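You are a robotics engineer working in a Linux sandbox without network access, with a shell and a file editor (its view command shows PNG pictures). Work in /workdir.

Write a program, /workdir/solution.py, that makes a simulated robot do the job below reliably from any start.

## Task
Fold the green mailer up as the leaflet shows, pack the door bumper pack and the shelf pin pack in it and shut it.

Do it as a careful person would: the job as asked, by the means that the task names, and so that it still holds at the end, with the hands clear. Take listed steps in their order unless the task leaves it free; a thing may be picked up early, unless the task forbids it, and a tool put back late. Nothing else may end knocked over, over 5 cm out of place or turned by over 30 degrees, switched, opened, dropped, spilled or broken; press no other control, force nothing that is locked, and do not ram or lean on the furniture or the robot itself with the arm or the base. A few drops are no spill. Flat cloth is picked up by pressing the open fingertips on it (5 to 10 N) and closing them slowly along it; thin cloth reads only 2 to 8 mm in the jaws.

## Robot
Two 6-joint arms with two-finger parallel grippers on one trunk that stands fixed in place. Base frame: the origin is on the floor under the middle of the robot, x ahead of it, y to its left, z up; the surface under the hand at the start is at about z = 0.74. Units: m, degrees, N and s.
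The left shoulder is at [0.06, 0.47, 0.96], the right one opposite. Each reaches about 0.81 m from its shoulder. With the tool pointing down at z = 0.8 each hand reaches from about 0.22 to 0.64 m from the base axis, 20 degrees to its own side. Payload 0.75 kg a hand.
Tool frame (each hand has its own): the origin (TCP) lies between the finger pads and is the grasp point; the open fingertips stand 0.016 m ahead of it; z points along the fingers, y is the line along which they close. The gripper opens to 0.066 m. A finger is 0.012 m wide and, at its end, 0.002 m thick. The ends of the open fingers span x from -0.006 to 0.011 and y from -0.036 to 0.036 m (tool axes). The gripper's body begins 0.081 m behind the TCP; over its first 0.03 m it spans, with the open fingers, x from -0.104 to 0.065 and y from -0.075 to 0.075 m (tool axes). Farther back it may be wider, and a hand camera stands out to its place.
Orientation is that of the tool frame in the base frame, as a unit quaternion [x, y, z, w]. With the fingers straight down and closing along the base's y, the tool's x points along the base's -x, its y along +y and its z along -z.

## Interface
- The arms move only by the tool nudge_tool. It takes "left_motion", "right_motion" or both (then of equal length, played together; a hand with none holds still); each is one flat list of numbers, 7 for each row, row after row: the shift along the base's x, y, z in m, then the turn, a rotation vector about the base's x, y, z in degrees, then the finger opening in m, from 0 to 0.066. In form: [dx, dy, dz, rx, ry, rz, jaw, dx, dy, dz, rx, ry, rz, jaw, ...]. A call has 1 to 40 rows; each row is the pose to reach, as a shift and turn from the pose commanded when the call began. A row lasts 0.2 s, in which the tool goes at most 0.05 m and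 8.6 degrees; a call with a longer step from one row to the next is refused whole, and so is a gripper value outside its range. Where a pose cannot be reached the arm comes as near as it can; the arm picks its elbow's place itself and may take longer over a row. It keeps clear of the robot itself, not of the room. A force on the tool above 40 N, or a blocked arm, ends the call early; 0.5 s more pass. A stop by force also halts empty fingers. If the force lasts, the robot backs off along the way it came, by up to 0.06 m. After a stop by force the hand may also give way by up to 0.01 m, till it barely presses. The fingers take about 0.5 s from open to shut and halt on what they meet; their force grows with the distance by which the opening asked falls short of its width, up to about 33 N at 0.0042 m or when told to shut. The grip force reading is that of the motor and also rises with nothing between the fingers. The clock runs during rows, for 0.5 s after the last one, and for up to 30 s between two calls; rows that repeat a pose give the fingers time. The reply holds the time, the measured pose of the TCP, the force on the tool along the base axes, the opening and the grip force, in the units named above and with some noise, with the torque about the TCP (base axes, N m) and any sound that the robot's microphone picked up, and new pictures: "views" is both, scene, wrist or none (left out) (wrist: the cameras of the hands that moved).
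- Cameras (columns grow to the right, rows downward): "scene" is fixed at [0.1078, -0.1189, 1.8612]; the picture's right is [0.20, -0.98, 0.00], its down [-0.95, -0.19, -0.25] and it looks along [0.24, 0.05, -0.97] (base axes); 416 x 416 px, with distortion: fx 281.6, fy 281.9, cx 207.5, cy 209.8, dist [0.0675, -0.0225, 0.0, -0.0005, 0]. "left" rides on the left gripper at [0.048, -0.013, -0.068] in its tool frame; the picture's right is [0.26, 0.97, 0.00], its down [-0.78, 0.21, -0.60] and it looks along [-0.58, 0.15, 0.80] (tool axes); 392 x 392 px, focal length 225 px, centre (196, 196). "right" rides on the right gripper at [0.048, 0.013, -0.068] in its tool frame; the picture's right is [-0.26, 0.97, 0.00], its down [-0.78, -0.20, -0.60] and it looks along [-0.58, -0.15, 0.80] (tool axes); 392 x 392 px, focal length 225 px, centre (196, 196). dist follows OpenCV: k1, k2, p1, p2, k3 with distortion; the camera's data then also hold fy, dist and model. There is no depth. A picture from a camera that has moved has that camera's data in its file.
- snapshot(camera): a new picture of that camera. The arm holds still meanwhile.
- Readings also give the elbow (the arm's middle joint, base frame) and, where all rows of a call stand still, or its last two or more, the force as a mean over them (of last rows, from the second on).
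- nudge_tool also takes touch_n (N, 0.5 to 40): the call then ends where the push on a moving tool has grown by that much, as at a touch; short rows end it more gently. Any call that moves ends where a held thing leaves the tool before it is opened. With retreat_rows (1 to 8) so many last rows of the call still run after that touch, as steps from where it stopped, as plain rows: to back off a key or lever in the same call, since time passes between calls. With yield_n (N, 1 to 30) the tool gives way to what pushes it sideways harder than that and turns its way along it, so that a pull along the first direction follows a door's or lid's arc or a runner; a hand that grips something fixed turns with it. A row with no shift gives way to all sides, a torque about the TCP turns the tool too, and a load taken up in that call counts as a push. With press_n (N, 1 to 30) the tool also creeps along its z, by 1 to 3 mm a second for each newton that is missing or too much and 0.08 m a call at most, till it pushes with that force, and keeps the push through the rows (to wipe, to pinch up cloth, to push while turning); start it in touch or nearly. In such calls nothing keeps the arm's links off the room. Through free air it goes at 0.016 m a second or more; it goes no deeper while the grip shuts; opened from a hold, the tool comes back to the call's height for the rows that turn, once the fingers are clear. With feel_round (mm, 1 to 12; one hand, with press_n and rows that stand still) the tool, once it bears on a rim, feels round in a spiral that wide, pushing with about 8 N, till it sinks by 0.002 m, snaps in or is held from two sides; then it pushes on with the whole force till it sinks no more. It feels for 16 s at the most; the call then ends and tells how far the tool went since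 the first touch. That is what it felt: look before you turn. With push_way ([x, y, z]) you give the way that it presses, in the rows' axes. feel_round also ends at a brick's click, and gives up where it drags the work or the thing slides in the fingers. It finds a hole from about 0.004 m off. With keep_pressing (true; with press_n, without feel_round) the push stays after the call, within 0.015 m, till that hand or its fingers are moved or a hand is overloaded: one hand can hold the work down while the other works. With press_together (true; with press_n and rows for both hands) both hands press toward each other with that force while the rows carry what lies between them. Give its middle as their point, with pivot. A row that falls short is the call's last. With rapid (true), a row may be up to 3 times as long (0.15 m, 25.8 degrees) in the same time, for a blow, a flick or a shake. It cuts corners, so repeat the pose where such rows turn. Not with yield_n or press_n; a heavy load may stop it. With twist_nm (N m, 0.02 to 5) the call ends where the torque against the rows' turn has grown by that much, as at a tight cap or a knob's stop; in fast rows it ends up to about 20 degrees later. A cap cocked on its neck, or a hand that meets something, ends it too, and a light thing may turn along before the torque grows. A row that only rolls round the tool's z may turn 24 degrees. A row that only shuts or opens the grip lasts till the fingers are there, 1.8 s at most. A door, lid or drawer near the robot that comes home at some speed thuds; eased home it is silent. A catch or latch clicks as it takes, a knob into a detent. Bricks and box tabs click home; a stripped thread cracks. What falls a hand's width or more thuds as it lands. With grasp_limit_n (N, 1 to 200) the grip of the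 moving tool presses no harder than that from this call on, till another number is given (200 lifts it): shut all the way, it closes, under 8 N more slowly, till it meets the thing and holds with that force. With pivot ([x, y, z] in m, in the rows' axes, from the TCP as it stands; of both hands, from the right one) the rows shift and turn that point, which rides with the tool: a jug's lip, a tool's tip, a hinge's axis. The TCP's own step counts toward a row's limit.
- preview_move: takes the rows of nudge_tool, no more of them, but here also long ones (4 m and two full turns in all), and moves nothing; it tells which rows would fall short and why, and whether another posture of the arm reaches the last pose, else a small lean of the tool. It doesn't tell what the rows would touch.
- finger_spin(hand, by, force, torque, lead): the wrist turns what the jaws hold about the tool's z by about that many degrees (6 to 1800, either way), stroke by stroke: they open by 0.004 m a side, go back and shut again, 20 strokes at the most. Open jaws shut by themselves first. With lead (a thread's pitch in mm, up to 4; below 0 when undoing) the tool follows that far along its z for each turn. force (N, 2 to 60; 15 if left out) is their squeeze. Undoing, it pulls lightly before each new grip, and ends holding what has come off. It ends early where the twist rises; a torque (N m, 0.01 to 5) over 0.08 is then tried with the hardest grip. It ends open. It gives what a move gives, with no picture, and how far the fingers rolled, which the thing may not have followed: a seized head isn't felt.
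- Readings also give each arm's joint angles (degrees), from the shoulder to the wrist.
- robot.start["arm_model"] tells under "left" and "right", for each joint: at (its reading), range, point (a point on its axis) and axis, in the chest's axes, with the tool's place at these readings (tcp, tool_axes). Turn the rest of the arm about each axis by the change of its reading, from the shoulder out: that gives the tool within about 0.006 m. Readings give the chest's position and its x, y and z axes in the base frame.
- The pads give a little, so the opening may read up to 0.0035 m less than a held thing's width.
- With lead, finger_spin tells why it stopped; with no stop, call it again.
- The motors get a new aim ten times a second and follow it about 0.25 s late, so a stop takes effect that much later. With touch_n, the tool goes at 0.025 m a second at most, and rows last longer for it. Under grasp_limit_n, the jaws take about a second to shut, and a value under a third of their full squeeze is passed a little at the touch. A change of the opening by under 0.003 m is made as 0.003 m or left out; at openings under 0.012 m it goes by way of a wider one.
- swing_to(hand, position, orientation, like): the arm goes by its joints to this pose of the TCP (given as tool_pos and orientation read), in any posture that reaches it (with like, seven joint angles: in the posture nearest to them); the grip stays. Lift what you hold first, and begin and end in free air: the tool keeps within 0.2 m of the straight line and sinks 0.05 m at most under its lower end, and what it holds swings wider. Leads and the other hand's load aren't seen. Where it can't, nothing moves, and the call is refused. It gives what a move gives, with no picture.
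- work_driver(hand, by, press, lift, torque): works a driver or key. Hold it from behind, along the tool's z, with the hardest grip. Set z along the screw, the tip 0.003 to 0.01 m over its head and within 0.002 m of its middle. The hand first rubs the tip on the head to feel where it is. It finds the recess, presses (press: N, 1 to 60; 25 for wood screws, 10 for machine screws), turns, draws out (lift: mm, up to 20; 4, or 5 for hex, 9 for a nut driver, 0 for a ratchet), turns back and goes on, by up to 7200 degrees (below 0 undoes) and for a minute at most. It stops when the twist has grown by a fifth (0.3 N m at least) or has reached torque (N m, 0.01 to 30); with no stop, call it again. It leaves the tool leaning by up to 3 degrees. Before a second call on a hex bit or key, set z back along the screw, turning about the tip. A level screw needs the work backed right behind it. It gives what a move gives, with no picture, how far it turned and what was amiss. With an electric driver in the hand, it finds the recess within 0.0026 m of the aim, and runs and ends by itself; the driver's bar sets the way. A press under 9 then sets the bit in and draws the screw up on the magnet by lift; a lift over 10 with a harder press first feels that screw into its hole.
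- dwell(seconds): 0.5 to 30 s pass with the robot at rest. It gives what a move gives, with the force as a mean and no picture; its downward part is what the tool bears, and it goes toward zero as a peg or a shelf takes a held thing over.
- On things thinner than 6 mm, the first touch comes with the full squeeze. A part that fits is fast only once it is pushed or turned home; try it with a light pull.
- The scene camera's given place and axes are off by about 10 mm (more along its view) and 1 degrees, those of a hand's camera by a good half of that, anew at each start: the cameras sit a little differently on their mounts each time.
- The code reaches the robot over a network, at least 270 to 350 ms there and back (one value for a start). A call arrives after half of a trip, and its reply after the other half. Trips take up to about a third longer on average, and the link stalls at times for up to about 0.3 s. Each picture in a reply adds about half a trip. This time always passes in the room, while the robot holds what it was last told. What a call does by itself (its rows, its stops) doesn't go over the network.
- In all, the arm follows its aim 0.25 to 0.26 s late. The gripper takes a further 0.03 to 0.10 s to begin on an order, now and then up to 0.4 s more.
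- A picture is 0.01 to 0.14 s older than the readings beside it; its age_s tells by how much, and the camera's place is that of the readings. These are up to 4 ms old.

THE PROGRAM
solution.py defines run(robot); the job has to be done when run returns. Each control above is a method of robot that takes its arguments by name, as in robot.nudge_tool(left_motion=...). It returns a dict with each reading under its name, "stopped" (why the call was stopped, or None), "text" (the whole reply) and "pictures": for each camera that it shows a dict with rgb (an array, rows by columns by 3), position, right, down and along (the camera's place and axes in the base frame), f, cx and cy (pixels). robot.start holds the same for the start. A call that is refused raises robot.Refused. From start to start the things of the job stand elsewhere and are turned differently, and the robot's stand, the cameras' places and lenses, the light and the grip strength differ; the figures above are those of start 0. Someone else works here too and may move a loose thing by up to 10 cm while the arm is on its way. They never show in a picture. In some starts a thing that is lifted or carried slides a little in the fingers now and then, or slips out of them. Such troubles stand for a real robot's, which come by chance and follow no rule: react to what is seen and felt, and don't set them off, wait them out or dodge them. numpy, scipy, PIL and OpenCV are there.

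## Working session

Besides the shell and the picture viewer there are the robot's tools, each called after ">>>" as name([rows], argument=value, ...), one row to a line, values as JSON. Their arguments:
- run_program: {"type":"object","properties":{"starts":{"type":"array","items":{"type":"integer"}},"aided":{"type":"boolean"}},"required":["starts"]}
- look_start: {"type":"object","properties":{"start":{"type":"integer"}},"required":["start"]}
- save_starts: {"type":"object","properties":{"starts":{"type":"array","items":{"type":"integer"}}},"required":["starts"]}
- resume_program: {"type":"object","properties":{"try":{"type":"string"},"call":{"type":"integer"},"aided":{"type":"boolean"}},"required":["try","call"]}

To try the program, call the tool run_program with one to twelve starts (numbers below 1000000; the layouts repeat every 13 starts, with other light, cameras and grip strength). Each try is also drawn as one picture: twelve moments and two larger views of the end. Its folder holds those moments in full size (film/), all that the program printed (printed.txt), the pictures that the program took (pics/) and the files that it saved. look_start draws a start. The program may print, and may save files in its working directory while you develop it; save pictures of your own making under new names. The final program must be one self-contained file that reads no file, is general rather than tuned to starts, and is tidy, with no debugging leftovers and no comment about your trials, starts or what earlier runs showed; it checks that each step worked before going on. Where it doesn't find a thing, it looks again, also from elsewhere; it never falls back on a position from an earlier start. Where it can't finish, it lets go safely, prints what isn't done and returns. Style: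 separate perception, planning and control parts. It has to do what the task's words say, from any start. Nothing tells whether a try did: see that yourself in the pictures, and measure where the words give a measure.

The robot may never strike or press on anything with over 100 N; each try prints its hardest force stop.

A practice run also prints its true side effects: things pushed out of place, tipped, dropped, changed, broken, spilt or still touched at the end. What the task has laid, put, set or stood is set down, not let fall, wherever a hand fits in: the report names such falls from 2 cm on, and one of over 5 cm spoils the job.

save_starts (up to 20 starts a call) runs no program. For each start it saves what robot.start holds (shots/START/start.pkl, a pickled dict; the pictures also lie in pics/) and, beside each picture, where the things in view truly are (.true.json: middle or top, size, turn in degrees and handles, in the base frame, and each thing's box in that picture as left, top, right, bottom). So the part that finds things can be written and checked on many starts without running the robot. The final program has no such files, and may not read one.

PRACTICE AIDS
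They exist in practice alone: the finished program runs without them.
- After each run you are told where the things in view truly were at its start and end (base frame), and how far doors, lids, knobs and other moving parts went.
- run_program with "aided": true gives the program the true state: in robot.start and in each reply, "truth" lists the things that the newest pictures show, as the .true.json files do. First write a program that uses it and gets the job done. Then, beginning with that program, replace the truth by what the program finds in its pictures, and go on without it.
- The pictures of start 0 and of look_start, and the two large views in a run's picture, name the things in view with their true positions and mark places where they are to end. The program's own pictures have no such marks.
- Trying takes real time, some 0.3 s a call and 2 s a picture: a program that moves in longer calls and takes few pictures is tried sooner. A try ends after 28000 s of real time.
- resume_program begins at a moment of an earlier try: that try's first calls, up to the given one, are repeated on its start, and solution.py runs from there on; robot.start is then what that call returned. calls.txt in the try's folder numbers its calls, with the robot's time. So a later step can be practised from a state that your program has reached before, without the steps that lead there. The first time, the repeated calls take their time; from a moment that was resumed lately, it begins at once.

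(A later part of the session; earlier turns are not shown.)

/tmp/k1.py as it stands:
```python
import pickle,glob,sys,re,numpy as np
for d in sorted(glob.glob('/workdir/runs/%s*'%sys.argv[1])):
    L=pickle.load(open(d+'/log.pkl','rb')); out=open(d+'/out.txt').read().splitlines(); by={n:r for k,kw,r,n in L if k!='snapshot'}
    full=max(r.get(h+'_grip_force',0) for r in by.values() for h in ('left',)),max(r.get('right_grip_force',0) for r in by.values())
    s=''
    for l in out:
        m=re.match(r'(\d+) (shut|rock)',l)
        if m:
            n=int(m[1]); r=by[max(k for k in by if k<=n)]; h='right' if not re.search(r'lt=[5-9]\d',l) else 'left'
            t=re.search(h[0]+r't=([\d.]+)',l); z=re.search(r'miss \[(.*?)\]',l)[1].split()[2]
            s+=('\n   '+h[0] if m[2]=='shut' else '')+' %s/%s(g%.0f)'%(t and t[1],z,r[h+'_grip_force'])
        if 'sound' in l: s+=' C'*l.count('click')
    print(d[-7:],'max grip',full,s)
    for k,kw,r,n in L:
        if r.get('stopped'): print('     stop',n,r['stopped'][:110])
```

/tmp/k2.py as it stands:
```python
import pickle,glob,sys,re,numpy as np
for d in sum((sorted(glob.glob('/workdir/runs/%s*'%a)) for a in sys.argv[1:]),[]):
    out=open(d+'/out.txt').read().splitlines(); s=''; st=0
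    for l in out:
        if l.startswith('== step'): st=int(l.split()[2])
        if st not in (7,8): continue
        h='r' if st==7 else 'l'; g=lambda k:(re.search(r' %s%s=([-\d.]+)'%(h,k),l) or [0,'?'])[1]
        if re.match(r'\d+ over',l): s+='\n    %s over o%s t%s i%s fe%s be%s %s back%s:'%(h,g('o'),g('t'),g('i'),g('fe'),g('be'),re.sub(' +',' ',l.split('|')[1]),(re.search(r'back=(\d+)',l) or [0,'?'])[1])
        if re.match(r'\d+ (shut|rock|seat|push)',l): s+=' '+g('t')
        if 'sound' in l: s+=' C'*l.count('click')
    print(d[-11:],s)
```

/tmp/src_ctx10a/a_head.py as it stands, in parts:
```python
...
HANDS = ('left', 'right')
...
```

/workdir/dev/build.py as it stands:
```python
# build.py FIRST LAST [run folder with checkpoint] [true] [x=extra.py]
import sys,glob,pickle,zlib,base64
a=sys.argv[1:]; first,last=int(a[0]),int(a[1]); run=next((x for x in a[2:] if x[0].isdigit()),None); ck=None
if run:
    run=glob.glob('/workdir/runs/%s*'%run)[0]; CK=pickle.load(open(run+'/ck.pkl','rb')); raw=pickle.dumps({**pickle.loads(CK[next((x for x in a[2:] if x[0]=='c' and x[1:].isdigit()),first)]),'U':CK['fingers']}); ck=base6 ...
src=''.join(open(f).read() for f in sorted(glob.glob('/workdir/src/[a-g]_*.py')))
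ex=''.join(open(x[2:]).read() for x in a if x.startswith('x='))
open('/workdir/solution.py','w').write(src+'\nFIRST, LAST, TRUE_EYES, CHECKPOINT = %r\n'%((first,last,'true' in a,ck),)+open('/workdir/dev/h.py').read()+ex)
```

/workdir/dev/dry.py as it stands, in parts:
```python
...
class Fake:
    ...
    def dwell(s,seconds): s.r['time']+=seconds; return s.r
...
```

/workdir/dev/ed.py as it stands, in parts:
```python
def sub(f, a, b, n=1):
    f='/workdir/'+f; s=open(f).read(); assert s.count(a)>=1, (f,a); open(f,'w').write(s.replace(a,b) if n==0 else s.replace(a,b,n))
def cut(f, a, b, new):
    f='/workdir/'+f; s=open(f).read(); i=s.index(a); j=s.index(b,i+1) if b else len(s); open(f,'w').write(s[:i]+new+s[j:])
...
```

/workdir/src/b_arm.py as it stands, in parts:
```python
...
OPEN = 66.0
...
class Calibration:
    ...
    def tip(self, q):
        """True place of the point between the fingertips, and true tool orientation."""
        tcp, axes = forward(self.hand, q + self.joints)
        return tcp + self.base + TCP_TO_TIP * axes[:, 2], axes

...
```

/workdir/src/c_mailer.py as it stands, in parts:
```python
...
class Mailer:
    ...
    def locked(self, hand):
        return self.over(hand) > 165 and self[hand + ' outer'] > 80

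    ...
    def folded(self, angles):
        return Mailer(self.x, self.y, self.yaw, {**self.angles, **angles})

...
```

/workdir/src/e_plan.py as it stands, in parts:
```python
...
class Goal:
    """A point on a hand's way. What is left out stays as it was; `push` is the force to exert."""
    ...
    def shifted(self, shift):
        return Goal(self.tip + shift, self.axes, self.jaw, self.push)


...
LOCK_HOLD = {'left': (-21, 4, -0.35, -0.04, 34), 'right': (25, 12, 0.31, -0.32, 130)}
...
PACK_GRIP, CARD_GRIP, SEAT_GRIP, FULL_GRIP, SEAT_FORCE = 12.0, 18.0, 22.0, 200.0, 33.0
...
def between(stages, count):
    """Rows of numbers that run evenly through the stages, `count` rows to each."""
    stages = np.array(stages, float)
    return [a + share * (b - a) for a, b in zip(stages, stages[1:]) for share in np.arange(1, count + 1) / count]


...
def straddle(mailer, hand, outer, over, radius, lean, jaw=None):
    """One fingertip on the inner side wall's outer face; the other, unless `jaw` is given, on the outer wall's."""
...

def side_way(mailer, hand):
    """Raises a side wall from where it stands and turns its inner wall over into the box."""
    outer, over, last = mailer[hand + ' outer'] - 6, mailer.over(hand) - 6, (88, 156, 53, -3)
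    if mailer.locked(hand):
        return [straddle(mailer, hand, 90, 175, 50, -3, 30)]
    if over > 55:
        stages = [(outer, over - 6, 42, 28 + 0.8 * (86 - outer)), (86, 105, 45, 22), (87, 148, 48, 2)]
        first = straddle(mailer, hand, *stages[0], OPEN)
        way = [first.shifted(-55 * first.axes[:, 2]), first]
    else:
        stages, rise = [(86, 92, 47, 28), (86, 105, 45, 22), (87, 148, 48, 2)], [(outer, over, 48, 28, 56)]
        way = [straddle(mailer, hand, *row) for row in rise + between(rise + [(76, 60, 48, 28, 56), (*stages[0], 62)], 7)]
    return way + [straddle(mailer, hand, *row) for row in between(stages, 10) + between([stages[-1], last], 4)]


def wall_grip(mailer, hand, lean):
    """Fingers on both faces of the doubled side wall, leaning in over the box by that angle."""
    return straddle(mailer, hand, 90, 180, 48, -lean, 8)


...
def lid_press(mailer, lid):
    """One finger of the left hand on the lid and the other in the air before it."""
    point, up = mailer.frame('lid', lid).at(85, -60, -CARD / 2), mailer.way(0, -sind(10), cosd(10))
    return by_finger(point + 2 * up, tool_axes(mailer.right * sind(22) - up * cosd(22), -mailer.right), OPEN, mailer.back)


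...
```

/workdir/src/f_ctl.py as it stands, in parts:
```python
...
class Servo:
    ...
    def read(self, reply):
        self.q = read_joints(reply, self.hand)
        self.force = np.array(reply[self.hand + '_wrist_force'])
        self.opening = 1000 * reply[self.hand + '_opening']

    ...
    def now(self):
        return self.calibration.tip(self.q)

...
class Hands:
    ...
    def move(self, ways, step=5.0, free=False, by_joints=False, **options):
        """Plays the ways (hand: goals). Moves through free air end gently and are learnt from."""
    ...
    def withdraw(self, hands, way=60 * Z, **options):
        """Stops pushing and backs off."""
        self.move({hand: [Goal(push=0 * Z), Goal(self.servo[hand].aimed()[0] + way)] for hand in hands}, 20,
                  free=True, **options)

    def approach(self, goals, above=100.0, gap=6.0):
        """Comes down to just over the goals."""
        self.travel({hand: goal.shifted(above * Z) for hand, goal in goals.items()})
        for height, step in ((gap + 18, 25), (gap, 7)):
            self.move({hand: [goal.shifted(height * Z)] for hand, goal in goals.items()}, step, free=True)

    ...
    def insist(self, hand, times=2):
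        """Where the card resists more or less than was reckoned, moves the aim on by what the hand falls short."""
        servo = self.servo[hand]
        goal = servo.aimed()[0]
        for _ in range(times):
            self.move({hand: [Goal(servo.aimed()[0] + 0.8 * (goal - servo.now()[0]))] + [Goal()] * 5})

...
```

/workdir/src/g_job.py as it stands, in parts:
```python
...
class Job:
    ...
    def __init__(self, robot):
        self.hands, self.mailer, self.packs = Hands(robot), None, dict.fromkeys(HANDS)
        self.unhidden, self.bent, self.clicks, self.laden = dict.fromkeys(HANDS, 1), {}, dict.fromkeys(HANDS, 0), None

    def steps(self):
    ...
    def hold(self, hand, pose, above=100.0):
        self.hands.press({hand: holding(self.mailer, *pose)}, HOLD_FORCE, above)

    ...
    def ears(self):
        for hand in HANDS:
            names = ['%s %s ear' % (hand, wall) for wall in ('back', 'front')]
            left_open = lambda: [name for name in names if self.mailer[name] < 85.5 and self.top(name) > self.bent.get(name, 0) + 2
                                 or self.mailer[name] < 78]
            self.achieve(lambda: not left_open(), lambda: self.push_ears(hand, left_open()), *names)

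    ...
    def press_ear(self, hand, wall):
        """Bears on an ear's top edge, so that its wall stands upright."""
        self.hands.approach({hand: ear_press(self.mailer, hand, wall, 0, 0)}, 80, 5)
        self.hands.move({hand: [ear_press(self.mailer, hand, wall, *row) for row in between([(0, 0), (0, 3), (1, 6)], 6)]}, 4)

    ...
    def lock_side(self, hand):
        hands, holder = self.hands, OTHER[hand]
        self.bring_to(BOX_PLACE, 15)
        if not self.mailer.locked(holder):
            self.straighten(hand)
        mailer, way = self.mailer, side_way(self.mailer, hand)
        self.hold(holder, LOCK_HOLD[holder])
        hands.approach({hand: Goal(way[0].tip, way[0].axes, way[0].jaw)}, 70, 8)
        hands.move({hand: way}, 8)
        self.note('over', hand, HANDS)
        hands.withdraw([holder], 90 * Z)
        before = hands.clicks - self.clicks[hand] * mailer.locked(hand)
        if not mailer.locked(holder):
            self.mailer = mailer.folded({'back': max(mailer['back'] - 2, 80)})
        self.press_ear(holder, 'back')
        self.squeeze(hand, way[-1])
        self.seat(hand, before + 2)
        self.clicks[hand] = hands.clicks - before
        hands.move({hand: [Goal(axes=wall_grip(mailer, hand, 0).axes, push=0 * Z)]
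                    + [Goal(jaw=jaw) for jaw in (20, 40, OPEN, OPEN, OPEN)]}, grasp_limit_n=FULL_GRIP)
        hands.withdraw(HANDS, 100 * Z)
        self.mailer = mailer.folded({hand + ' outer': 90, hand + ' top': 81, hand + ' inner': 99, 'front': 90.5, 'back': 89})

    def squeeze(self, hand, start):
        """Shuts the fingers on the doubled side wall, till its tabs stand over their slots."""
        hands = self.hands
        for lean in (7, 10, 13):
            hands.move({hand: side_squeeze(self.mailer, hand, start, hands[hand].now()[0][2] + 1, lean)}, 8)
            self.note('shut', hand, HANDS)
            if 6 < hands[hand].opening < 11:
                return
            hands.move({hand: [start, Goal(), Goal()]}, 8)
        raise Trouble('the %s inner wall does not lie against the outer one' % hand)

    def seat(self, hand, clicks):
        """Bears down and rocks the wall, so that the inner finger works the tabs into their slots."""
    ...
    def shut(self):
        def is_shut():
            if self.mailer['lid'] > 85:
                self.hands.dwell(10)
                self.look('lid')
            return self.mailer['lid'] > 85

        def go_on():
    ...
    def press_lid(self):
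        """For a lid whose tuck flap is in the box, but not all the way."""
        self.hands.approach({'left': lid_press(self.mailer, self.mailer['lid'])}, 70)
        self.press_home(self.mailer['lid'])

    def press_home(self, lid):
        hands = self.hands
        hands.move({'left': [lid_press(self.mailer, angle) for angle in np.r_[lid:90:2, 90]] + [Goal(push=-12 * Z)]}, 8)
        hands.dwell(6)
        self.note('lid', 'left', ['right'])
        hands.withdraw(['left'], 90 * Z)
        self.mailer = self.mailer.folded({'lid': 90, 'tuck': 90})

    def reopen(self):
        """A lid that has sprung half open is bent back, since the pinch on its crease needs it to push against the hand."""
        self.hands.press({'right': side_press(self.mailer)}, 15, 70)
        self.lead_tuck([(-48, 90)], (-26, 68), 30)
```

```bash
cd /workdir; cat src/d_see.py
```

```text
# ======================================================================= perception

def square(size):
    return np.ones((size, size), np.uint8)


class Camera:
    """A pinhole camera: its place, its axes (right, down, along) as columns, and its lens."""

    def __init__(self, place, axes, focal, centre):
        self.place, self.axes, self.focal, self.centre = place, axes, focal, centre

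    def moved(self, pivot, rotation, shift):
        return Camera(pivot + rotation @ (self.place - pivot) + shift, rotation @ self.axes, self.focal, self.centre)

    def pixels(self, points):
        """Picture coordinates, counted from the picture's corner."""
        local = (points - self.place) @ self.axes
        return local[..., :2] / np.maximum(local[..., 2:], 1.0) * self.focal + self.centre

    def on_level(self, pixels, height):
        rays = np.c_[(pixels - self.centre) / self.focal, np.ones(len(pixels))] @ self.axes.T
        return self.place + rays * (height - self.place[2]) / np.minimum(rays[:, 2:], -1e-3)

    def fill(self, canvas, points, colour):
        """Paints the convex figure that these points span; what is too near is cut off."""
        depth = (points - self.place) @ self.axes[:, 2] - 10
        if depth.min() < 0:
            near, far = depth < 0, depth >= 0
            share = depth[far, None] / (depth[far, None] - depth[near])
            cuts = points[far, None] + share[..., None] * (points[near] - points[far, None])
            points = np.r_[points[far], cuts.reshape(-1, 3)]
        if len(points) > 2:
            spots = self.pixels(points) * len(canvas) / (2 * self.centre[1]) - 0.5
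            cv2.fillConvexPoly(canvas, cv2.convexHull(np.round(16 * spots).astype(np.int32)), colour, shift=4)


def card_share(rgb, greenness):
    """How much of each pixel is card. `greenness` (0 on the table, 1 on card) is blind to shade but favours the
    brighter side of an edge, so along edges the share comes from the green excess of the pixels around."""
    red, green, blue = np.moveaxis(cv2.GaussianBlur(rgb.astype(np.float32), (0, 0), 0.5), 2, 0)
    excess, smooth = green - np.maximum(red, blue), cv2.GaussianBlur(greenness, (0, 0), 0.7)
    sure, bare = (smooth > 0.6).astype(np.float32), (smooth < 0.25).astype(np.float32)
    nearby = lambda image: cv2.GaussianBlur(image, (0, 0), 1.8)
    high, low = (nearby(excess * mask) / (nearby(mask) + 1e-6) for mask in (sure, bare))
    share = np.clip((excess - low) / np.maximum(high - low, 5), 0, 1)
    edge = (nearby(sure) > 0.02) & (nearby(bare) > 0.02)
    return np.maximum(np.clip((greenness - 0.2) / 0.6, 0, 1), share * edge).astype(np.float32)


class View:
    """A picture of a hand's camera, or of the scene camera, sorted into card, packs and the robot's own dark parts."""

    def __init__(self, picture, hand=None, q=None):
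        self.hand, self.q = hand, q
        axes = Rotation.from_matrix(np.c_[picture['right'], picture['down'], picture['along']]).as_matrix()
        self.as_read = Camera(1000 * np.array(picture['position']), axes, picture['f'],
                              np.array([picture['cx'], picture['cy']], float))
        red, green, blue = np.moveaxis(np.log(picture['rgb'].astype(np.float32) + 6), 2, 0)
        tint = green - np.maximum(red, blue)
        smooth, light = cv2.GaussianBlur(tint, (0, 0), 1.2), np.maximum(red, green)
        bright = light > np.percentile(light, 95) - 0.75
        card = np.percentile(np.r_[smooth[bright & (smooth > 0.15)], [0.25] * 200], 35)
        table = np.median(np.r_[smooth[bright & (smooth < 0.05)], [-0.07] * 200])
        pale = np.percentile(np.r_[light[smooth > 0.15], [np.percentile(light, 95) - 0.3] * 200], 85)
        self.card = card_share(picture['rgb'], (tint - table) / (card - table))
        warmth = cv2.GaussianBlur(np.minimum(red, green) - blue, (0, 0), 0.8)
        wood = np.median(np.r_[warmth[bright & (smooth < 0.05)], [0.2] * 200])
        self.packs = {'door bumper pack': (warmth < min(wood, 0.2) - 0.5) & (blue > green),
                      'shelf pin pack': (warmth > wood + 0.45) & (np.abs(red - green - 0.05 + table) < 0.2)}
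        robot = ((light < pale - 0.3) & (smooth < 0.75 * card)).astype(np.uint8)
        hidden = robot | np.any(list(self.packs.values()), 0)
        self.clear = 1 - cv2.dilate(cv2.morphologyEx(hidden, cv2.MORPH_OPEN, square(5)), square(7)).astype(np.float32)

    def camera(self, calibration):
        """The camera where it truly was."""
        (tcp, axes), (tip, true_axes) = forward(self.hand, self.q), calibration.tip(self.q)
        camera = self.as_read.moved(tcp, true_axes @ axes.T, tip - TCP_TO_TIP * true_axes[:, 2] - tcp)
        return camera.moved(camera.place, turn(true_axes @ calibration.tilt), true_axes @ calibration.mount)


def beside_fingers(views):
    """The part of a camera's picture that the open fingers leave free, from views of many places."""
    fingers = (np.mean([view.clear for view in views], 0) < 0.55).astype(np.uint8)
    return 1 - cv2.morphologyEx(fingers, cv2.MORPH_OPEN, square(9)).astype(np.float32)


def far_to_near(corners, normals, eye):
    """An order of the panels in which none hides a later one."""
    middles = np.array([points.mean(0) for points in corners])
    toward = normals * np.sign(((eye - middles) * normals).sum(1))[:, None]
    heights = [points @ toward.T - (middles * toward).sum(1) for points in corners]
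    lowest, highest = np.array([h.min(0) for h in heights]), np.array([h.max(0) for h in heights])
    hides, left, order = np.minimum(-lowest.T, highest), list(range(len(corners))), []
    while left:
        order.append(left.pop(int(np.maximum(hides[np.ix_(left, left)] - 1, 0).sum(1).argmin())))
    return order


def paint_mailer(canvas, camera, mailer):
    """Paints the mailer as the camera should see it: its faces white, its cut edges black."""
    names = [name for name in PANELS if not mailer.covered(name)]
    corners = [mailer.corners(name) for name in names]
    normals = np.array([mailer.pose(name)[0][:, 2] for name in names])
    for i in far_to_near(corners, normals, camera.place):
        name, points = names[i], corners[i]
        lift = normals[i] * np.sign((camera.place - points[0]) @ normals[i]) * CARD / 2
        camera.fill(canvas, np.r_[points + lift, points - lift], 255)
        if len(CUT_SIDES[name]):
            rim = points[CUT_SIDES[name]]
            facing = np.cross(rim[:, 1] - rim[:, 0], normals[i])
            facing *= np.sign(((rim[:, 0] - points.mean(0)) * facing).sum(1))[:, None]
            for side in rim[((camera.place - rim[:, 0]) * facing).sum(1) > 0]:
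                camera.fill(canvas, np.r_[side + lift, side - lift], 0)
            camera.fill(canvas, points + lift, 255)
        for slot, hand in SLOTS if name == 'base' else ():
            if not mailer.locked(hand):
                camera.fill(canvas, slot @ mailer.pose(name)[0].T + mailer.pose(name)[1] + lift, 0)


class Match:
    """Compares what was seen in some pictures with paintings of a model."""

    def __init__(self, seen, weights, paint):
        self.seen, self.weights, self.paint = seen, weights, paint
        self.shrunk = {}

    def gap(self, model, shrink, blur):
        """Blurred difference between painting and pictures, at a `shrink`th of their size."""
        size = len(self.seen[0]) // shrink
        small = lambda image: cv2.resize(image, (size, size), interpolation=cv2.INTER_AREA)
        if shrink not in self.shrunk:
            self.shrunk[shrink] = [(small(s * w), small(w)) for s, w in zip(self.seen, self.weights)]
        gaps = []
        for i, (seen, weight) in enumerate(self.shrunk[shrink]):
            canvas = np.zeros((3 * size, 3 * size), np.uint8)
            self.paint(canvas, i, model)
            gaps.append(cv2.GaussianBlur(small(canvas) * weight / 255 - seen, (0, 0), blur).ravel())
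        return np.concatenate(gaps) * shrink

    def cost(self, model, shrink=2):
        """About how many pixels differ."""
        return shrink * float(np.abs(self.gap(model, shrink, 0.8)).sum())

    def refine(self, build, values, steps, spread, stages=((4, 2.0), (2, 1.5), (2, 0.8), (1, 1.0))):
        """Gauss-Newton from coarse to fine, on the numbers from which `build` makes the model. `steps` move an edge
        by a pixel or so; `spread` is how far each number may lie from its first value. Gives the model and how much
        the pictures tell about the numbers."""
        first, values, prior = np.array(values, float), np.array(values, float), np.diag(np.asarray(spread) ** -2.0)
        for shrink, blur in stages:
            gap_at, reach = lambda v: self.gap(build(v), shrink, blur), np.asarray(steps) * shrink * blur
            slopes = np.array([(gap_at(values + e) - gap_at(values - e)) / np.float32(2 * e.sum()) for e in np.diag(reach)])
            told, gap = slopes @ slopes.T / 4, gap_at(values)
            for _ in range(6):
                change = -np.linalg.solve(told + prior, slopes @ gap / 4 + prior @ (values - first))
                change /= max(1, np.abs(change / reach).max() / 2.5)
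                trial = gap_at(values + change)
                if trial @ trial > gap @ gap:
                    break
                values, gap = values + change, trial
                if np.abs(change / reach).max() < 0.05:
                    break
        return build(values), told


def card_match(views, paint):
    return Match([view.card for view in views], [view.clear for view in views], paint)


def mailer_match(views, calibrations):
    cameras = [view.camera(calibrations[view.hand]) for view in views]
    return card_match(views, lambda canvas, i, mailer: paint_mailer(canvas, cameras[i], mailer))


def find_blank(views, calibrations):
    """Rough place of the flat blank: slides and turns its outline over a plan of the table."""
    cell, corner, size = 6.0, np.array([-100.0, -600.0]), 200
    grid = np.dstack([*(corner[:, None, None] + cell * np.mgrid[:size, :size]), np.full((size, size), TABLE)])
    votes, count = np.zeros((size, size), np.float32), 0.5
    for view in views:
        camera = view.camera(calibrations[view.hand])
        spots = camera.pixels(grid).astype(np.float32)
        clear = cv2.remap(view.clear, spots, None, cv2.INTER_LINEAR)
        votes, count = votes + clear * (2 * cv2.remap(view.card, spots, None, cv2.INTER_LINEAR) - 1), count + clear
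    best = []
    for yaw in range(-180, 180, 4):
        stencil, flat = np.zeros((111, 111), np.float32), Mailer(0, 0, yaw)
        for name in PANELS:
            cv2.fillConvexPoly(stencil, np.round(flat.corners(name)[:, 1::-1] / cell + 55).astype(np.int32), 1)
        score = cv2.filter2D(votes / count, -1, stencil, borderType=cv2.BORDER_CONSTANT) / stencil.sum()
        best.append((score.max(), *(corner + cell * np.array(np.unravel_index(score.argmax(), score.shape))), yaw))
    return Mailer(*max(best)[1:]) if max(best)[0] > 0.35 else None


def shapes(part):
    """The ways in which a part of the mailer may stand, each as the angles of its creases."""
    hand, kind = part.split()[0], part.split()[-1]
    if kind == 'side':
        raised = [(outer, outer / 3) for outer in range(0, 91, 10)]
        return [side_angles(hand, *pair) for pair in [*raised, *product(range(30, 81, 10), (75, 95, 115)), (90, 180)]]
    spans = {'back': {'back': range(0, 101, 10), 'lid': range(-45, 16, 15)},
             'lid': {'lid': range(-45, 91, 9), 'tuck': range(0, 106, 15)},
             'ear': {part: range(-40, 121, 10)}}.get(kind, {part: range(0, 111, 10)})
    return [dict(zip(spans, angles)) for angles in product(*spans.values())]


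def track(views, calibrations, mailer, choices=(), drift=15.0):
    """Fits the mailer's place and its bent creases to the views. Each of the `choices` lists shapes of one part, of
    which the best is taken first. Gives the mailer and the share of the card in view that it does not explain."""
    match = mailer_match(views, calibrations)
    loose = {name for choice in choices for name in choice[0] if not name.endswith(('top', 'inner'))}
    for stages in (((8, 2.0), (4, 2.0))[drift < 8:], ((4, 1.5), (4, 0.8)), ((4, 0.8), (2, 1.0), (1, 1.0))):
        for choice in choices:
            mailer = min([mailer] + [mailer.folded(angles) for angles in choice], key=match.cost)
        names = [name for name in CREASES if (name in loose or mailer[name]) and not mailer.fixed(name)]
        names = names if stages[-1][1] < 2 else []
        mailer, _ = match.refine(
            lambda v, rest=mailer: rest.placed(*v[:3]).folded(dict(zip(names, v[3:]))),
            [*mailer.place, *(mailer[name] for name in names)],
            [1, 1, 0.4, *(0.4 if name in ('back', 'lid') else 1 for name in names)],
            [drift, drift, drift / 2, *(20 if name in loose else 4 for name in names)], stages)
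    return mailer, match.cost(mailer) / (1 + sum((view.card * view.clear).sum() for view in views))


def search(views, calibrations, mailer):
    """Rough place of a mailer that has been pushed away."""
    match, shifts = mailer_match(views, calibrations), range(-120, 121, 30)
    return min((mailer.placed(*(mailer.place + change)) for change in product(shifts, shifts, range(-40, 41, 20))),
               key=lambda guess: match.cost(guess, 8))


def pack_blobs(name, view):
    """Outlines of the patches that have the colour of that pack, the largest first."""
    mask = cv2.morphologyEx(view.packs[name].astype(np.uint8), cv2.MORPH_CLOSE, square(5))
    blobs = cv2.findContours(cv2.morphologyEx(mask, cv2.MORPH_OPEN, square(3)), cv2.RETR_EXTERNAL, cv2.CHAIN_APPROX_SIMPLE)[0]
    return sorted(map(cv2.convexHull, blobs), key=cv2.contourArea, reverse=True)


def glimpse(name, views):
    """Rough place on the table of as much of the pack as one of the views shows; None if none does."""
    for view in views:
        for blob in pack_blobs(name, view):
            outline = view.as_read.on_level(blob[:, 0] + 0.5, TABLE + 12)[:, :2].astype(np.float32)
            x, y = cv2.minAreaRect(outline)[0]
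            if 300 < cv2.contourArea(outline) < 16000 and 160 < x < 720 and abs(y) < 680:
                return np.array([x, y, TABLE])
    return None


def find_pack(name, views, calibrations, floor=TABLE):
    """The pack of that name as it lies on a level, from the views that show it best; None if none does."""
    found, (length, width, height) = [], Pack.SIZES[name]
    for view in views:
        for blob in pack_blobs(name, view)[:1]:
            camera = view.camera(calibrations[view.hand])
            outline = camera.on_level(blob[:, 0] + 0.5, floor + height * 0.7)[:, :2].astype(np.float32)
            share = cv2.contourArea(outline) / (length * width)
            if 0.45 < share < 2.4 and cv2.contourArea(blob) > 150:
                seen = cv2.fillConvexPoly(np.zeros_like(view.card), blob, 1)
                found.append((cv2.contourArea(blob) * min(share, 1) ** 3, cv2.minAreaRect(outline)[0], camera, seen,
                              np.maximum(view.clear, cv2.dilate(seen, square(9)))))
    if not found:
        return None
    _, middles, cameras, seen, weights = zip(*sorted(found, key=lambda item: -item[0])[:2])
    match = Match(seen, weights, lambda canvas, i, pack: cameras[i].fill(canvas, pack.corners(), 255))
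    build = lambda values: Pack(name, *values, floor)
    start = min(((*middles[0], yaw) for yaw in range(0, 180, 12)), key=lambda values: match.cost(build(values)))
    return match.refine(build, start, [1, 1, 2], [30, 30, 30])[0]


class Sighting:
    """The camera's pose against the flat blank in one view, and how well that view fixes it."""

    def __init__(self, view, calibration, mailer, rough):
        self.view, self.mailer, start = view, mailer, view.camera(calibration)
        green = np.argwhere(view.card * view.clear > 0.5)[::20, ::-1]
        self.pivot = np.median(start.on_level(np.r_[green, [start.centre]], TABLE), axis=0)
        placed = lambda values: start.moved(self.pivot, about(values[:3], 1), values[3:])
        match = card_match([view], lambda canvas, _, camera: paint_mailer(canvas, camera, mailer))
        stages = ((8, 2.0), (8, 1.0), (4, 1.5), (4, 0.8), (2, 1.0)) if rough else ((2, 1.0), (1, 1.0), (1, 0.8))
        self.camera, told = match.refine(placed, np.zeros(6), [1.2, 1.2, 0.5, 1, 1, 2.5], [3, 3, 6, 30, 30, 12], stages)
        doubt = np.linalg.inv(told + 1e-4 * np.eye(6)) + np.diag([0.08, 0.08, 0.05, 0.3, 0.3, 0.3]) ** 2
        self.scale = np.linalg.cholesky(np.linalg.inv(doubt)).T

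    def miss(self, calibration, mailer):
        """How far off this view is, in units of its doubt, with the arm so and the blank there."""
        camera = self.view.camera(calibration).moved(
            mailer.at(), about(Z, self.mailer.yaw - mailer.yaw), self.mailer.at() - mailer.at())
        spin = turn_between(self.camera.axes, camera.axes)
        shift = camera.place - self.camera.moved(self.pivot, turn(spin), 0).place
        return self.scale @ np.r_[np.degrees(spin), shift]


def calibrate(views, mailer):
    """Finds the errors of both arms and cameras, and the flat blank's place, from many views of it. Also gives how
    far each view disagrees, in units of its doubt."""
    spread = np.array([0.7, 0.5, 0.7, 2, 2, 2, 4, 4, 3, 4, 4, 9, 0.5, 0.5, 0.5])
    values = np.r_[np.zeros(30), mailer.place]
    unpack = lambda v: ({hand: Calibration(hand, v[15 * i:15 * i + 15]) for i, hand in enumerate(HANDS)},
                        Mailer(*v[30:]))
    for rough in (True, False):
        calibrations, mailer = unpack(values)
        sightings = [Sighting(view, calibrations[view.hand], mailer, rough) for view in views]

        def misses(v):
            arms, blank_now = unpack(v)
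            return np.concatenate([s.miss(arms[s.view.hand], blank_now) for s in sightings] + [v[:30] / np.tile(spread, 2)])
        for loss in ('soft_l1', 'cauchy'):
            values = least_squares(misses, values, loss=loss, f_scale=2.0, max_nfev=25).x
    return (*unpack(values), np.linalg.norm(misses(values)[:-30].reshape(-1, 6), axis=1))
```

```bash
cd /workdir; python3 dev/o.py 060_start51 7 8 n=60 w=230; echo; python3 /tmp/k2.py 060_start39 060_start40 060_start41 060_start42 060_start43 060_start44 060_start45 060_start51; cat dev/e27.py; cat dev/e28.py
```

```text
# 060_start51
== 7 c260
275 S2 @361 81 -90.6 front=90 back=81 lid=-33 lfe=88 lbe=88 lo=47 lt=6 li=7 lw=10 rfe=91 rbe=89 ro=47 rt=9 ri=9 | mf0.02 e0.4 0.4 -0.2
286 over @360 80 -90.4 front=90 back=83 lfe=88 lbe=88 lo=47 lt=2 rfe=92 rbe=92 ro=90.2 rt=74.1 ri=81.2 | miss [1.4 2.5 2.8] F [ 6.3 -3.1 4.5] op 30.8
294 shut @358 83 -90.7 back=91 lbe=92 li=11 lw=7 rfe=90 rbe=90 rt=63.2 ri=116.6 | miss [-0.2 0 -0.3] F [-5.8 3.9 -2.5] op 8.4
297 rock -5 @357 82 -90.9 lbe=89 rt=68.9 ri=111.2 | miss [ 1.1 -2.3 -7.2] F [-6.7 4 21.2] op 9.0
299 rock 5 @357 81 -90.8 | miss [ 2.2 -3.8 -10.2] F [-6.1 4.1 24.8] op 8.7
304 S2 @404 60 -89.3 front=72 back=124 lid=-56 lfe=99 lo=71.4 lt=-6 li=-6 lw=17 rfe=79 rbe=77 ro=80.7 rt=20 ri=17 | mf0.41 e36.0 -27.3 9.0 front-13 back+52 lid-23 lfe+11 lo+25 lw+9 rfe-11 rbe-10 ro+31
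304 S2 @404 56 -88.4 back=121 lid=-49 lbe=92 li=-3 rfe=76 rbe=80 | mf0.40 e36.2 -31.0 9.8 front-13 back+49 lid-16 lfe+8 lbe+4 lo+24 lw+8 rfe-14 rbe-7 ro+32
307 S2 @409 57 -89.6 front=69 back=127 lid=-61 lo=67.0 lt=-3 lw=14 rfe=84 ri=23 | mf0.39 e40.5 -30.3 8.7 front-16 back+55 lid-28 lfe+8 lo+21 lw+7 rfe-5 rbe-6 ro+30
307 S2 @409 53 -87.6 back=124 lid=-52 lbe=87 lo=69.9 lt=-6 li=-6 rfe=92 | mf0.38 e40.5 -33.9 10.6 front-17 back+51 lid-19 lfe+8 lo+24 lw+6 rbe-5 ro+33
310 S2 @405 66 -90.6 back=23 lid=-49 lbe=93 lo=72.4 lt=-2 lw=3 rfe=89 rbe=88 ro=72.7 | mf0.24 e36.9 -21.3 7.7 front-15 back-50 lid-16 lfe+11 lbe+6 lo+26 lw-5 ro+23
310 S2 @407 60 -89.4 back=54 lid=-81 lfe=96 lbe=90 li=-3 rbe=93 ro=76.1 | mf0.24 e39.1 -27.2 8.9 front-15 back-19 lid-48 lfe+8 lo+25 lw-9 rbe+5 ro+26
313 S2 @399 73 -96.9 front=76 back=93 lid=-110 lfe=99 lo=81.5 lt=-11 li=-11 lw=-3 ro=64.7 rt=43 ri=67.6 | mf0.23 e30.6 -14.3 1.3 front-9 back+21 lid-77 lfe+10 lbe+4 lo+35 lw-10 rbe+7 ro+15
313 S2 @399 73 -96.9 | mf0.23 e30.6 -14.3 1.3 front-9 back+21 lid-77 lfe+10 lbe+4 lo+35 lw-10 rbe+7 ro+15
Backing off, as the card is not between the fingers
328 S2 @412 78 -105.7 front=88 back=75 lid=-62 lfe=91 lo=48 lt=4 li=6 lw=15 ro=49 | mf0.12 e0.7 1.5 0.2 back+6 lid-30 lw+7 rbe+6
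338 S2 @360 80 -90.5 back=70 lid=-33 lw=12 rbe=89 | mf0.02 e0.1 0.6 0.0 lw+4
347 S2 @360 80 -90.3 back=81 lfe=88 rt=40 | mf0.02 e0.7 0.5 -0.1
357 over @360 80 -90.1 rfe=119 rbe=123 rt=22 ri=93.0 | miss [-9.1 1.9 31.6] F [ 21.8 -13 30 ] op 46.8
365 shut @360 84 -90.0 rfe=90 rbe=90 rt=60 ri=119.6 | miss [-1.9 -0.6 -0.4] F [-6.1 3.3 -0.4] op 8.1
368 rock -5 @360 83 -90.0 rt=63.9 ri=116.0 | miss [-1.4 -1.9 -8.1] F [-11.4 6.6 21.7] op 8.7
370 rock 5 @359 82 -90.0 lo=45 rt=65.5 ri=114.4 | miss [ 1.1 -4.1 -9.1] F [-3.6 2.6 23.1] op 8.7
375 S2 @361 84 -90.5 lo=45 ro=53 rt=50 ri=54 | mf0.02 e1.2 3.5 -0.5 back-10 lw+4
384 S2 @361 84 -90.4 lbe=87 | mf0.02 e0.1 0.4 0.0
394 over @361 83 -90.4 back=87 rfe=115 rbe=110 rt=14 ri=104.2 | miss [-8.6 2 29.6] F [ 19.6 -12.1 27.5] op 45.9
402 shut @360 87 -90.5 back=91 rfe=90 rbe=90 rt=59 ri=120.3 | miss [-1.5 -0.3 -1 ] F [-6.5 4 -1.7] op 8.1
405 rock -5 @359 86 -90.5 rt=63.1 ri=116.7 | miss [-0.4 -2.1 -7.7] F [-7.9 4.3 23.6] op 8.7
407 rock 5 @358 85 -90.3 rt=64.7 ri=115.1 | miss [ 1 -4.2 -9.9] F [-2.4 1.4 19.7] op 8.7
412 S2 @361 88 -90.6 | mf0.02 e1.0 4.2 -1.8 back-10
421 S2 @361 88 -90.5 rbe=86 ri=57 | mf0.02 e-0.2 0.2 0.0
431 over @360 88 -90.4 back=86 rfe=113 rbe=107 rt=11 ri=108.8 | miss [-8.8 2.1 28.9] F [ 16.8 -10.1 25.9] op 45.1
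439 shut @359 90 -90.6 back=91 rfe=90 rbe=90 rt=59 ri=120.6 | miss [-0.2 0.3 -1.7] F [-6.7 2.8 -1.5] op 8.1
442 rock -5 @358 89 -90.7 rt=62.9 ri=116.9 | miss [ 0.7 -1.3 -8.1] F [-8.3 5.4 23.9] op 8.7
444 rock 5 @358 89 -90.7 | miss [ 2 -2.4 -7.7] F [-0.3 0.2 23.2] op 8.7
449 S2 @359 92 -90.4 rfe=86 ri=54 | mf0.02 e0.5 3.2 -0.0 back-10
1839, in run < 1249, in <lambda> < 1592, in side < 1265, in achieve <run_path>.Trouble: it did not work in 4 tries

060_start39 
    r over o90.4 t96.5 i58 fe92 be90  miss [0.1 2.4 4.5] F [ 5.7 -2.2 3.6] op 30.0 back86: 62.9 74.0 C C 81.3
    l over o89.3 t98.2 i57 fe90 be90  miss [-1.9 3.1 2.4] F [-4.4 -3.1 5.3] op 30.7 back91: 63.1 C C 80.7
060_start40 
    r over o90.4 t97.9 i57 fe94 be90  miss [-0.2 2. 3.7] F [ 4. -2.5 3.3] op 30.5 back86: 64.2 C C 80.5
    l over o89.1 t98.0 i58 fe90 be90  miss [-1. 2.5 3.2] F [-3.7 -3.2 5. ] op 29.6 back91: 63.3 C C 81.1
060_start41 
    r over o90.4 t79.9 i76.3 fe92 be93  miss [0.9 3.2 2.5] F [ 6.3 -2.7 3.7] op 30.4 back84: 63.1 80.0 C C 80.4
    l over o90.4 t98.9 i55 fe90 be90  miss [-2.8 3.3 3.9] F [-3.8 -2.2 5.1] op 29.0 back91: 68.4 78.0 C C 82.1
060_start42 
    r over o90.3 t94.0 i60.7 fe92 be92  miss [1. 1.7 3.9] F [ 4.8 -1.9 4. ] op 29.6 back86: 68.1 C C 81.0
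    l over o89.4 t98.2 i57 fe90 be90  miss [-0.9 2.7 2. ] F [-3.9 -2.2 3. ] op 31.2 back91: 68.4 C C 80.1
060_start43 
    r over o89.3 t98.1 i56 fe90 be90  miss [0.3 2.8 3.2] F [ 5.8 -3. 5.2] op 30.8 back86: 69.2 C C
    l over o89.7 t98.5 i56 fe90 be90  miss [-1.1 2. 3.1] F [-3.2 -2.2 3.8] op 30.5 back91: 69.3 C C
060_start44 
    r over o89.2 t77.6 i79.0 fe93 be90  miss [0.9 1.5 3.5] F [ 6.4 -2.5 4.3] op 30.2 back83: 63.4 70.1 73.0 78.1 C C
    r over o89.7 t79.1 i100.2 fe90 be90  miss [-0.9 0.2 -0.6] F [ 4.2 -2.2 1.1] op 29.9 back91: 78.0 78.0 78.0 78.2 78.2
    r over o89.7 t77.0 i102.1 fe90 be90  miss [-0.1 0.6 1. ] F [0.6 0.1 1. ] op 29.9 back91: 75.2 75.3 75.4
    r over o89.8 t74.6 i104.6 fe90 be90  miss [-0. 0.3 1.6] F [-0.8 0.8 1.7] op 29.9 back91: 73.8 74.0 74.3 74.7 75.0
    l over o89.0 t97.9 i56 fe90 be90  miss [-0.2 2.7 3.2] F [-3.1 -1.9 4.2] op 31.9 back91: 69.1 C C 80.1
060_start45 
    r over o90.4 t94.1 i60.9 fe93 be92  miss [0.1 0.5 4.3] F [ 4.2 -2.7 3. ] op 30.4 back86: 68.5 C C 81.0
    l over o89.4 t98.1 i58 fe90 be90  miss [-0.1 1.2 2.5] F [-3.1 -1.4 3.3] op 29.6 back91: 68.7 C C
060_start51 
    r over o90.2 t74.1 i81.2 fe92 be92  miss [1.4 2.5 2.8] F [ 6.3 -3.1 4.5] op 30.8 back83: 63.2 68.9 69.3
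    r over o91.2 t22 i93.0 fe119 be123  miss [-9.1 1.9 31.6] F [ 21.8 -13. 30. ] op 46.8 back91: 60 63.9 65.5
    r over o91.1 t14 i104.2 fe115 be110  miss [-8.6 2. 29.6] F [ 19.6 -12.1 27.5] op 45.9 back87: 59 63.1 64.7
    r over o91.1 t11 i108.8 fe113 be107  miss [-8.8 2.1 28.9] F [ 16.8 -10.1 25.9] op 45.1 back86: 59 62.9 63.3

def _st(s, tag, h):
    r = s.hands.robot
    if r.dry: return
    hr = s.hands.reply; r.fresh = {}; r.snapshot(camera=h); r.snapshot(camera=OTHER[h]); T = r.fresh; m = s.mailer; M = np.array([m.right, m.back, Z])
    print(r.n, tag, [T.get(TN(h + ' ' + n), {}).get('now') for n in ('outer', 'top', 'inner')], 'tilt', T.get('green mailer', {}).get('tilt'), 'tip', M @ (s.hands[h].now()[0] - m.at()), 'F', M @ s.hands[h].force, 'op %.1f' % s.hands[h].opening, 'grip', hr[h + '_grip_force'], hr.get('heard', ''))
def _exp(s):
    hands, h, m = s.hands, 'right', s.mailer
    out = SIDE[h] * m.right; lean = lambda a: straddle(m, h, 90, 180, 40, -a, 8).axes
    hands.move({h: [Goal(push=-34 * Z)] + [Goal()] * 3}); _st(s, 'push', h)
    for a in (-5, 5) * 5:
        if hands.clicks > 1: return
        hands.move({h: [Goal(np.r_[hands[h].aimed()[0][:2], hands[h].now()[0][2]], lean(a * k)) for k in np.linspace(-0.8, 1, 8)] + [Goal()] * 2}); _st(s, 'lean %d' % a, h)
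Job.steps = lambda s: [('x', lambda: _exp(s))] * 20

_shut = Job.shut
def _exp(s):
    s.mailer = s.mailer.folded({'lid': 55, 'tuck': 57}); _shut(s)
    s.mailer = s.mailer.folded({'lid': 75}); _shut(s)
Job.shut = _exp
```

```bash
cd /workdir; python3 /tmp/k1.py 060_start51 | head -8; cat > /tmp/e1.py <<'EOF'
exec(open('/workdir/dev/ed.py').read())
cut(P, 'def side_way(mailer, hand):', 'def wall_grip(', '''def side_ways(mailer, hand):
    """The way that raises a side wall from where it stands and tips its inner wall into the box, and the way that turns
    that one on down. An inner wall that has been over before is left alone till it has passed over the ears."""
    outer, over, level = mailer[hand + ' outer'] - 6, mailer.over(hand) - 6, (86, 92, 47, 28)
    if mailer.locked(hand):
        return [[straddle(mailer, hand, 90, 175, 50, -3, 30)]] * 2
    if over > 55:
        rise = [(outer, min(over - 10, 82), 44, 28 + 0.8 * (86 - outer)), (84, 80, 47, 30), level]
        first = straddle(mailer, hand, *rise[0], OPEN)
        way = [first.shifted(-55 * first.axes[:, 2]), first]
    else:
        rise = [(outer, over, 48, 28, 56), (76, 60, 48, 28, 56), (*level, 62)]
        way = [straddle(mailer, hand, *rise[0])]
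    stages = [level, (86, 105, 45, 22), (86.5, 126, 46.5, 12), (87, 148, 48, 2), (88, 156, 53, -3)]
    return (way + [straddle(mailer, hand, *row) for row in between(rise, 7) + between(stages[:3], 7)],
            [straddle(mailer, hand, *row) for row in between(stages[2:], 5)])


''')
cut(G, "        mailer, way = self.mailer, side_way(self.mailer, hand)", "    def squeeze(", '''        mailer, (up, down) = self.mailer, side_ways(self.mailer, hand)
        before = hands.clicks - self.clicks[hand] * mailer.locked(hand)
        self.hold(holder, LOCK_HOLD[holder])
        hands.approach({hand: Goal(up[0].tip, up[0].axes, up[0].jaw)}, 70, 8)
        hands.move({hand: up}, 8)
        self.note('up', hand, HANDS)
        hands.withdraw([holder], 90 * Z)
        if not mailer.locked(holder):
            self.mailer = mailer.folded({'back': max(mailer['back'] - 2, 80)})
        self.press_ear(holder, 'back')
        hands.move({hand: down}, 8)
        hands.dwell(3)
        self.note('over', hand, HANDS)
        self.squeeze(hand, down[-1])
        self.seat(hand, before + 2)
        hands.move({hand: [Goal(axes=wall_grip(mailer, hand, 0).axes, push=0 * Z)]
                    + [Goal(jaw=jaw) for jaw in (20, 40, OPEN, OPEN, OPEN)]}, grasp_limit_n=FULL_GRIP)
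        hands.withdraw(HANDS, 100 * Z)
        self.clicks[hand] = hands.clicks - before
        self.mailer = mailer.folded({hand + ' outer': 90, hand + ' top': 81, hand + ' inner': 99, 'front': 90.5, 'back': 89})

''')
cut(G, "    def press_home(self, lid):", "    def reopen(", '''    def press_home(self, lid):
        """Presses the lid down; the finger's height tells whether it is home, which pictures from above do not."""
        hands = self.hands
        hands.move({'left': [lid_press(self.mailer, angle) for angle in np.r_[lid:92:2, 92.5]] + [Goal(push=-12 * Z)]}, 8)
        hands.insist('left')
        hands.dwell(5)
        self.lid_home = hands['left'].now()[0][2] < lid_press(self.mailer, 89).tip[2]
        self.note('lid %.1f' % (hands['left'].now()[0][2] - lid_press(self.mailer, 91).tip[2]), 'left', ['right'])
        hands.withdraw(['left'], 90 * Z)
        self.mailer = self.mailer.folded({'lid': 90, 'tuck': 90})

''')
sub(G, "            return self.mailer['lid'] > 85\n", "            return self.mailer['lid'] > 85 and self.lid_home\n")
sub(G, "lid_press(self.mailer, self.mailer['lid'])}, 70)\n        self.press_home(self.mailer['lid'])", "lid_press(self.mailer, lid)}, 70)\n        self.press_home(lid)")
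sub(G, "        self.hands.approach({'left': lid_press(self.mailer, lid)}, 70)", "        lid = min(self.mailer['lid'], 84)\n        self.hands.approach({'left': lid_press(self.mailer, lid)}, 70)")
sub(G, "        self.unhidden, self.bent, self.clicks, self.laden = dict.fromkeys(HANDS, 1), {}, dict.fromkeys(HANDS, 0), None\n",
 "        self.unhidden, self.bent, self.clicks = dict.fromkeys(HANDS, 1), {}, dict.fromkeys(HANDS, 0)\n        self.laden, self.lid_home = None, False\n")
EOF
python3 /tmp/e1.py; cat dev/ed.py; cat dev/dry.py | head -70; python3 dev/build.py 0 12; python3 dev/dry.py 4 q=1 | tail -20
```

```text
start51 max grip (22.4, 22.2) 
   r 63.2/-0.3(g22) 68.9/-7.2(g22) 69.3/-10.2(g22)
   r 60/-0.4(g21) 63.9/-8.1(g22) 65.5/-9.1(g21)
   r 59/-1.(g21) 63.1/-7.7(g22) 64.7/-9.9(g22)
   r 59/-1.7(g22) 62.9/-8.1(g22) 63.3/-7.7(g22)
def sub(f, a, b, n=1):
    f='/workdir/'+f; s=open(f).read(); assert s.count(a)>=1, (f,a); open(f,'w').write(s.replace(a,b) if n==0 else s.replace(a,b,n))
def cut(f, a, b, new):
    f='/workdir/'+f; s=open(f).read(); i=s.index(a); j=s.index(b,i+1) if b else len(s); open(f,'w').write(s[:i]+new+s[j:])
A,B,C,D,P,F,G='src/a_head.py src/b_arm.py src/c_mailer.py src/d_see.py src/e_plan.py src/f_ctl.py src/g_job.py'.split()
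# dry run: a robot with play that checks the rows and the clearances; eyes return what is expected
import sys,pickle,numpy as np
from scipy.spatial import cKDTree
from scipy.spatial.transform import Rotation as Rot
g={}; exec(compile(open('/workdir/solution.py').read(),'solution.py','exec'),g)
c={}; exec(open('/workdir/dev/chk.py').read(),c); H=('left','right'); N=int(sys.argv[1]) if len(sys.argv)>1 else 4
QUIET='q=1' in sys.argv; SK={}; LF=[(617,-207,570,-610),(521,-170,603,-570),(600,-70,555,-475),(529,-269,624,-681),(618,-60,555,-310),(608,-115,570,-535),(545,-150,525,-570),(430,-298,562,-673),(575,-345,620,-750),(645,-330,570,-730),(662,-90,668,-500),(640,-230,590,-630),(491,-233,557,-620)]
def skin(h,jaw):
    k=(h,round(jaw/4)*4)
    if k not in SK:
        out,names=[],[]
        for n,b in c['hand_parts'](h,k[1]).items():
            m=7 if n in('rail','body','d405','fing+','fing-') else 3; t=np.linspace(0,1,m); e=sum((x.ravel()%1==0)*1 for x in np.meshgrid(t,t,t)); P=c['_samp'](b,m)[e>=2]; out.append(P); names+=[n.strip('+-')]*len(P)
        SK[k]=np.vstack(out),np.array(names)
    return SK[k]
class Fake:
    class Refused(Exception): pass
    dry=True
    def __init__(s,n):
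        s.start=pickle.load(open(f'/workdir/shots/{n}/start.pkl','rb')); s.r=dict(s.start); s.n=0
    def attach(s,j):
        s.goal={}; pl=j.hands._play
        def play(rows,o): s.rows=rows; return pl(rows,o)
        j.hands._play=play
        s.j=j; s.q={h:j.hands[h].q for h in H}; s.p={}; s.R={}; s.jaw={h:j.hands[h].jaw for h in H}
        for h in H: s.p[h],s.R[h]=j.hands[h].command; s.put(h)
        s.off={h:j.hands[h].model[12:].copy() for h in H}
    def put(s,h):
        q=s.q[h]; p,R=g['forward'](h,q); s.r[h+'_tool_pos']=list(p/1e3); s.r[h+'_joint angles']=list(np.insert(np.degrees(q),2,0)); s.r[h+'_opening']=s.jaw[h]/1e3
    def check(s,W):
        P={}; m=s.j.mailer; m=getattr(s.j,'shape',None) or m
        def w(k,d,lim):
            if d<lim: W[k]=min(W.get(k,99),d)
        for h in H:
            tip,R=s.j.hands[h].calibration.tip(s.goal[h]); S,nm=skin(h,s.jaw[h]); A=P[h]=S@R.T+tip; hi=~np.isin(nm,['tip','fing'])
            w(h[0]+'/table',A[hi,2].min()-740,10); w(h[0]+'/PLATE',np.hypot(np.maximum(A[:,0]-160,0),np.maximum(A[:,2]-830,0)).min(),24)
            hh=A[:,2]-740; yy=A[:,1]-.15*hh; z=(yy<-40)&(hh<275)
            if z.any(): w(h[0]+'/HULL',(np.interp(yy,[-673,-298,-233,-170,-150,-60],[530,430,485,521,545,612])+.57*hh-A[:,0])[z].min(),12)
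            a,b=np.array(LF[N],float).reshape(2,2); e=(b-a)/np.linalg.norm(b-a); nn=np.array([-e[1],e[0]]); t=(A[:,:2]-a)@e; d=((A[:,:2]-a)@nn-.58*hh)*.865
            w(h[0]+'/LEAFLET',np.sqrt(np.maximum(-t,0)**2+np.maximum(t-410,0)**2+np.minimum(d,0)**2+np.maximum(hh-265,0)**2).min(),25)
            w(h[0]+'/elbow',np.degrees(s.q[h][2]),30); w(h[0]+'/elbow5',np.degrees(s.q[h][4]),19); w(h[0]+'/elbowHI',np.degrees(g['JOINT_HIGH']-s.q[h]).min(),7); w(h[0]+'/roll',180-np.degrees(np.abs(s.q[h][[3,5]]).max()),20)
            if getattr(s,'held',0)==h:
                L,Wd,Ht=g['Pack'].SIZES[g['PACK_OF'][h]]; K=np.array([(x,y,z) for x in np.linspace(-L/2,L/2,7) for y in (-Wd/2,0,Wd/2) for z in (-5,13)]); xa=g['unit'](R[:,0]*(1,1,0)); K=tip+K[:,:1]*xa+K[:,1:2]*R[:,1]+K[:,2:]*g['Z']
                for n in g['PANELS']:
                    if n!='base': w('PACK/'+g['AB'](n),c['pdist'](m,n,K).min(),12)
            if m is not None and A[:,2].min()<1010 and not QUIET:
                for n in g['PANELS']:
                    if n=='base' or m.corners(n)[:,2].max()<748: continue
                    d=c['pdist'](m,n,A); i=np.where(hi,d-6,d).argmin(); w('%s.%s/%s'%(h[0],nm[i],g['AB'](n)),d[i],10 if hi[i] else 3)
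        w('HANDS',cKDTree(P['left']).query(P['right'],distance_upper_bound=60)[0].min(),30)
    def nudge_tool(s,**kw):
        s.r=dict(s.r); s.n+=1; D=np.radians([.17,.72,.43,.25,.2,.2]); M={h:np.array(kw[h+'_motion']).reshape(-1,7) for h in H if h+'_motion' in kw}; W={}; end={}
        for h,m in M.items():
            mm=np.r_[np.zeros((1,7)),m]; dd=np.linalg.norm(np.diff(mm[:,:3],axis=0),axis=1).max(); assert dd<=.05,dd; assert 0<=m[:,6].min() and m[:,6].max()<=.066,m[:,6]
            rr=Rot.from_rotvec(mm[:,3:6],degrees=True); a=np.degrees((rr[1:]*rr[:-1].inv()).magnitude()).max(); assert a<=8.6,a
        for i in range(len(m)):
            for h,m in M.items():
                p=s.p[h]+1e3*m[i,:3]; R=Rot.from_rotvec(m[i,3:6],degrees=True).as_matrix()@s.R[h]; end[h]=p,R
                q=g['inverse'](h,p+s.off[h][:3],R@g['turn'](s.off[h][3:]),s.q[h]); q=q+g['weight_sag'](h,q); sv=s.j.hands[h]
                s.q[h]=np.clip(s.q[h],q-D,q+D); s.jaw[h]=1e3*m[i,6]
                if s.rows[h][i][4].any(): s.q[h]=s.rows[h][i][1]
            for h in H: s.goal[h]=s.rows[h][i][1] if h in M else s.j.hands[h].aim
            if i%2==0 or i==len(m)-1: s.check(W)
        for h in M:
            s.p[h],s.R[h]=end[h]; s.put(h)
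            if s.jaw[h]==0: s.r[h+'_opening']=.0083 if any(f.name in ('squeeze','seat') for f in __import__('traceback').extract_stack()) else .0018
            if s.jaw[h]==0 and kw.get('grasp_limit_n',200)==12: s.held=h
            if s.jaw[h]>0 and getattr(s,'held',0)==h: s.held=None
            if getattr(s,'held',0)==h: s.r[h+'_opening']=(44 if h=='left' else 49)/1e3
        if QUIET: W={k:v for k,v in W.items() if '.' not in k}
   25 park_packs>pick_up>seek_pack>views_from  :: r/HULL -17
   41 place_blank>bring_to>drag  :: r/elbowHI 5
   126 ears>push_ears  :: r/HULL 10 r/elbow5 18
dry 304 calls 1224 s
```

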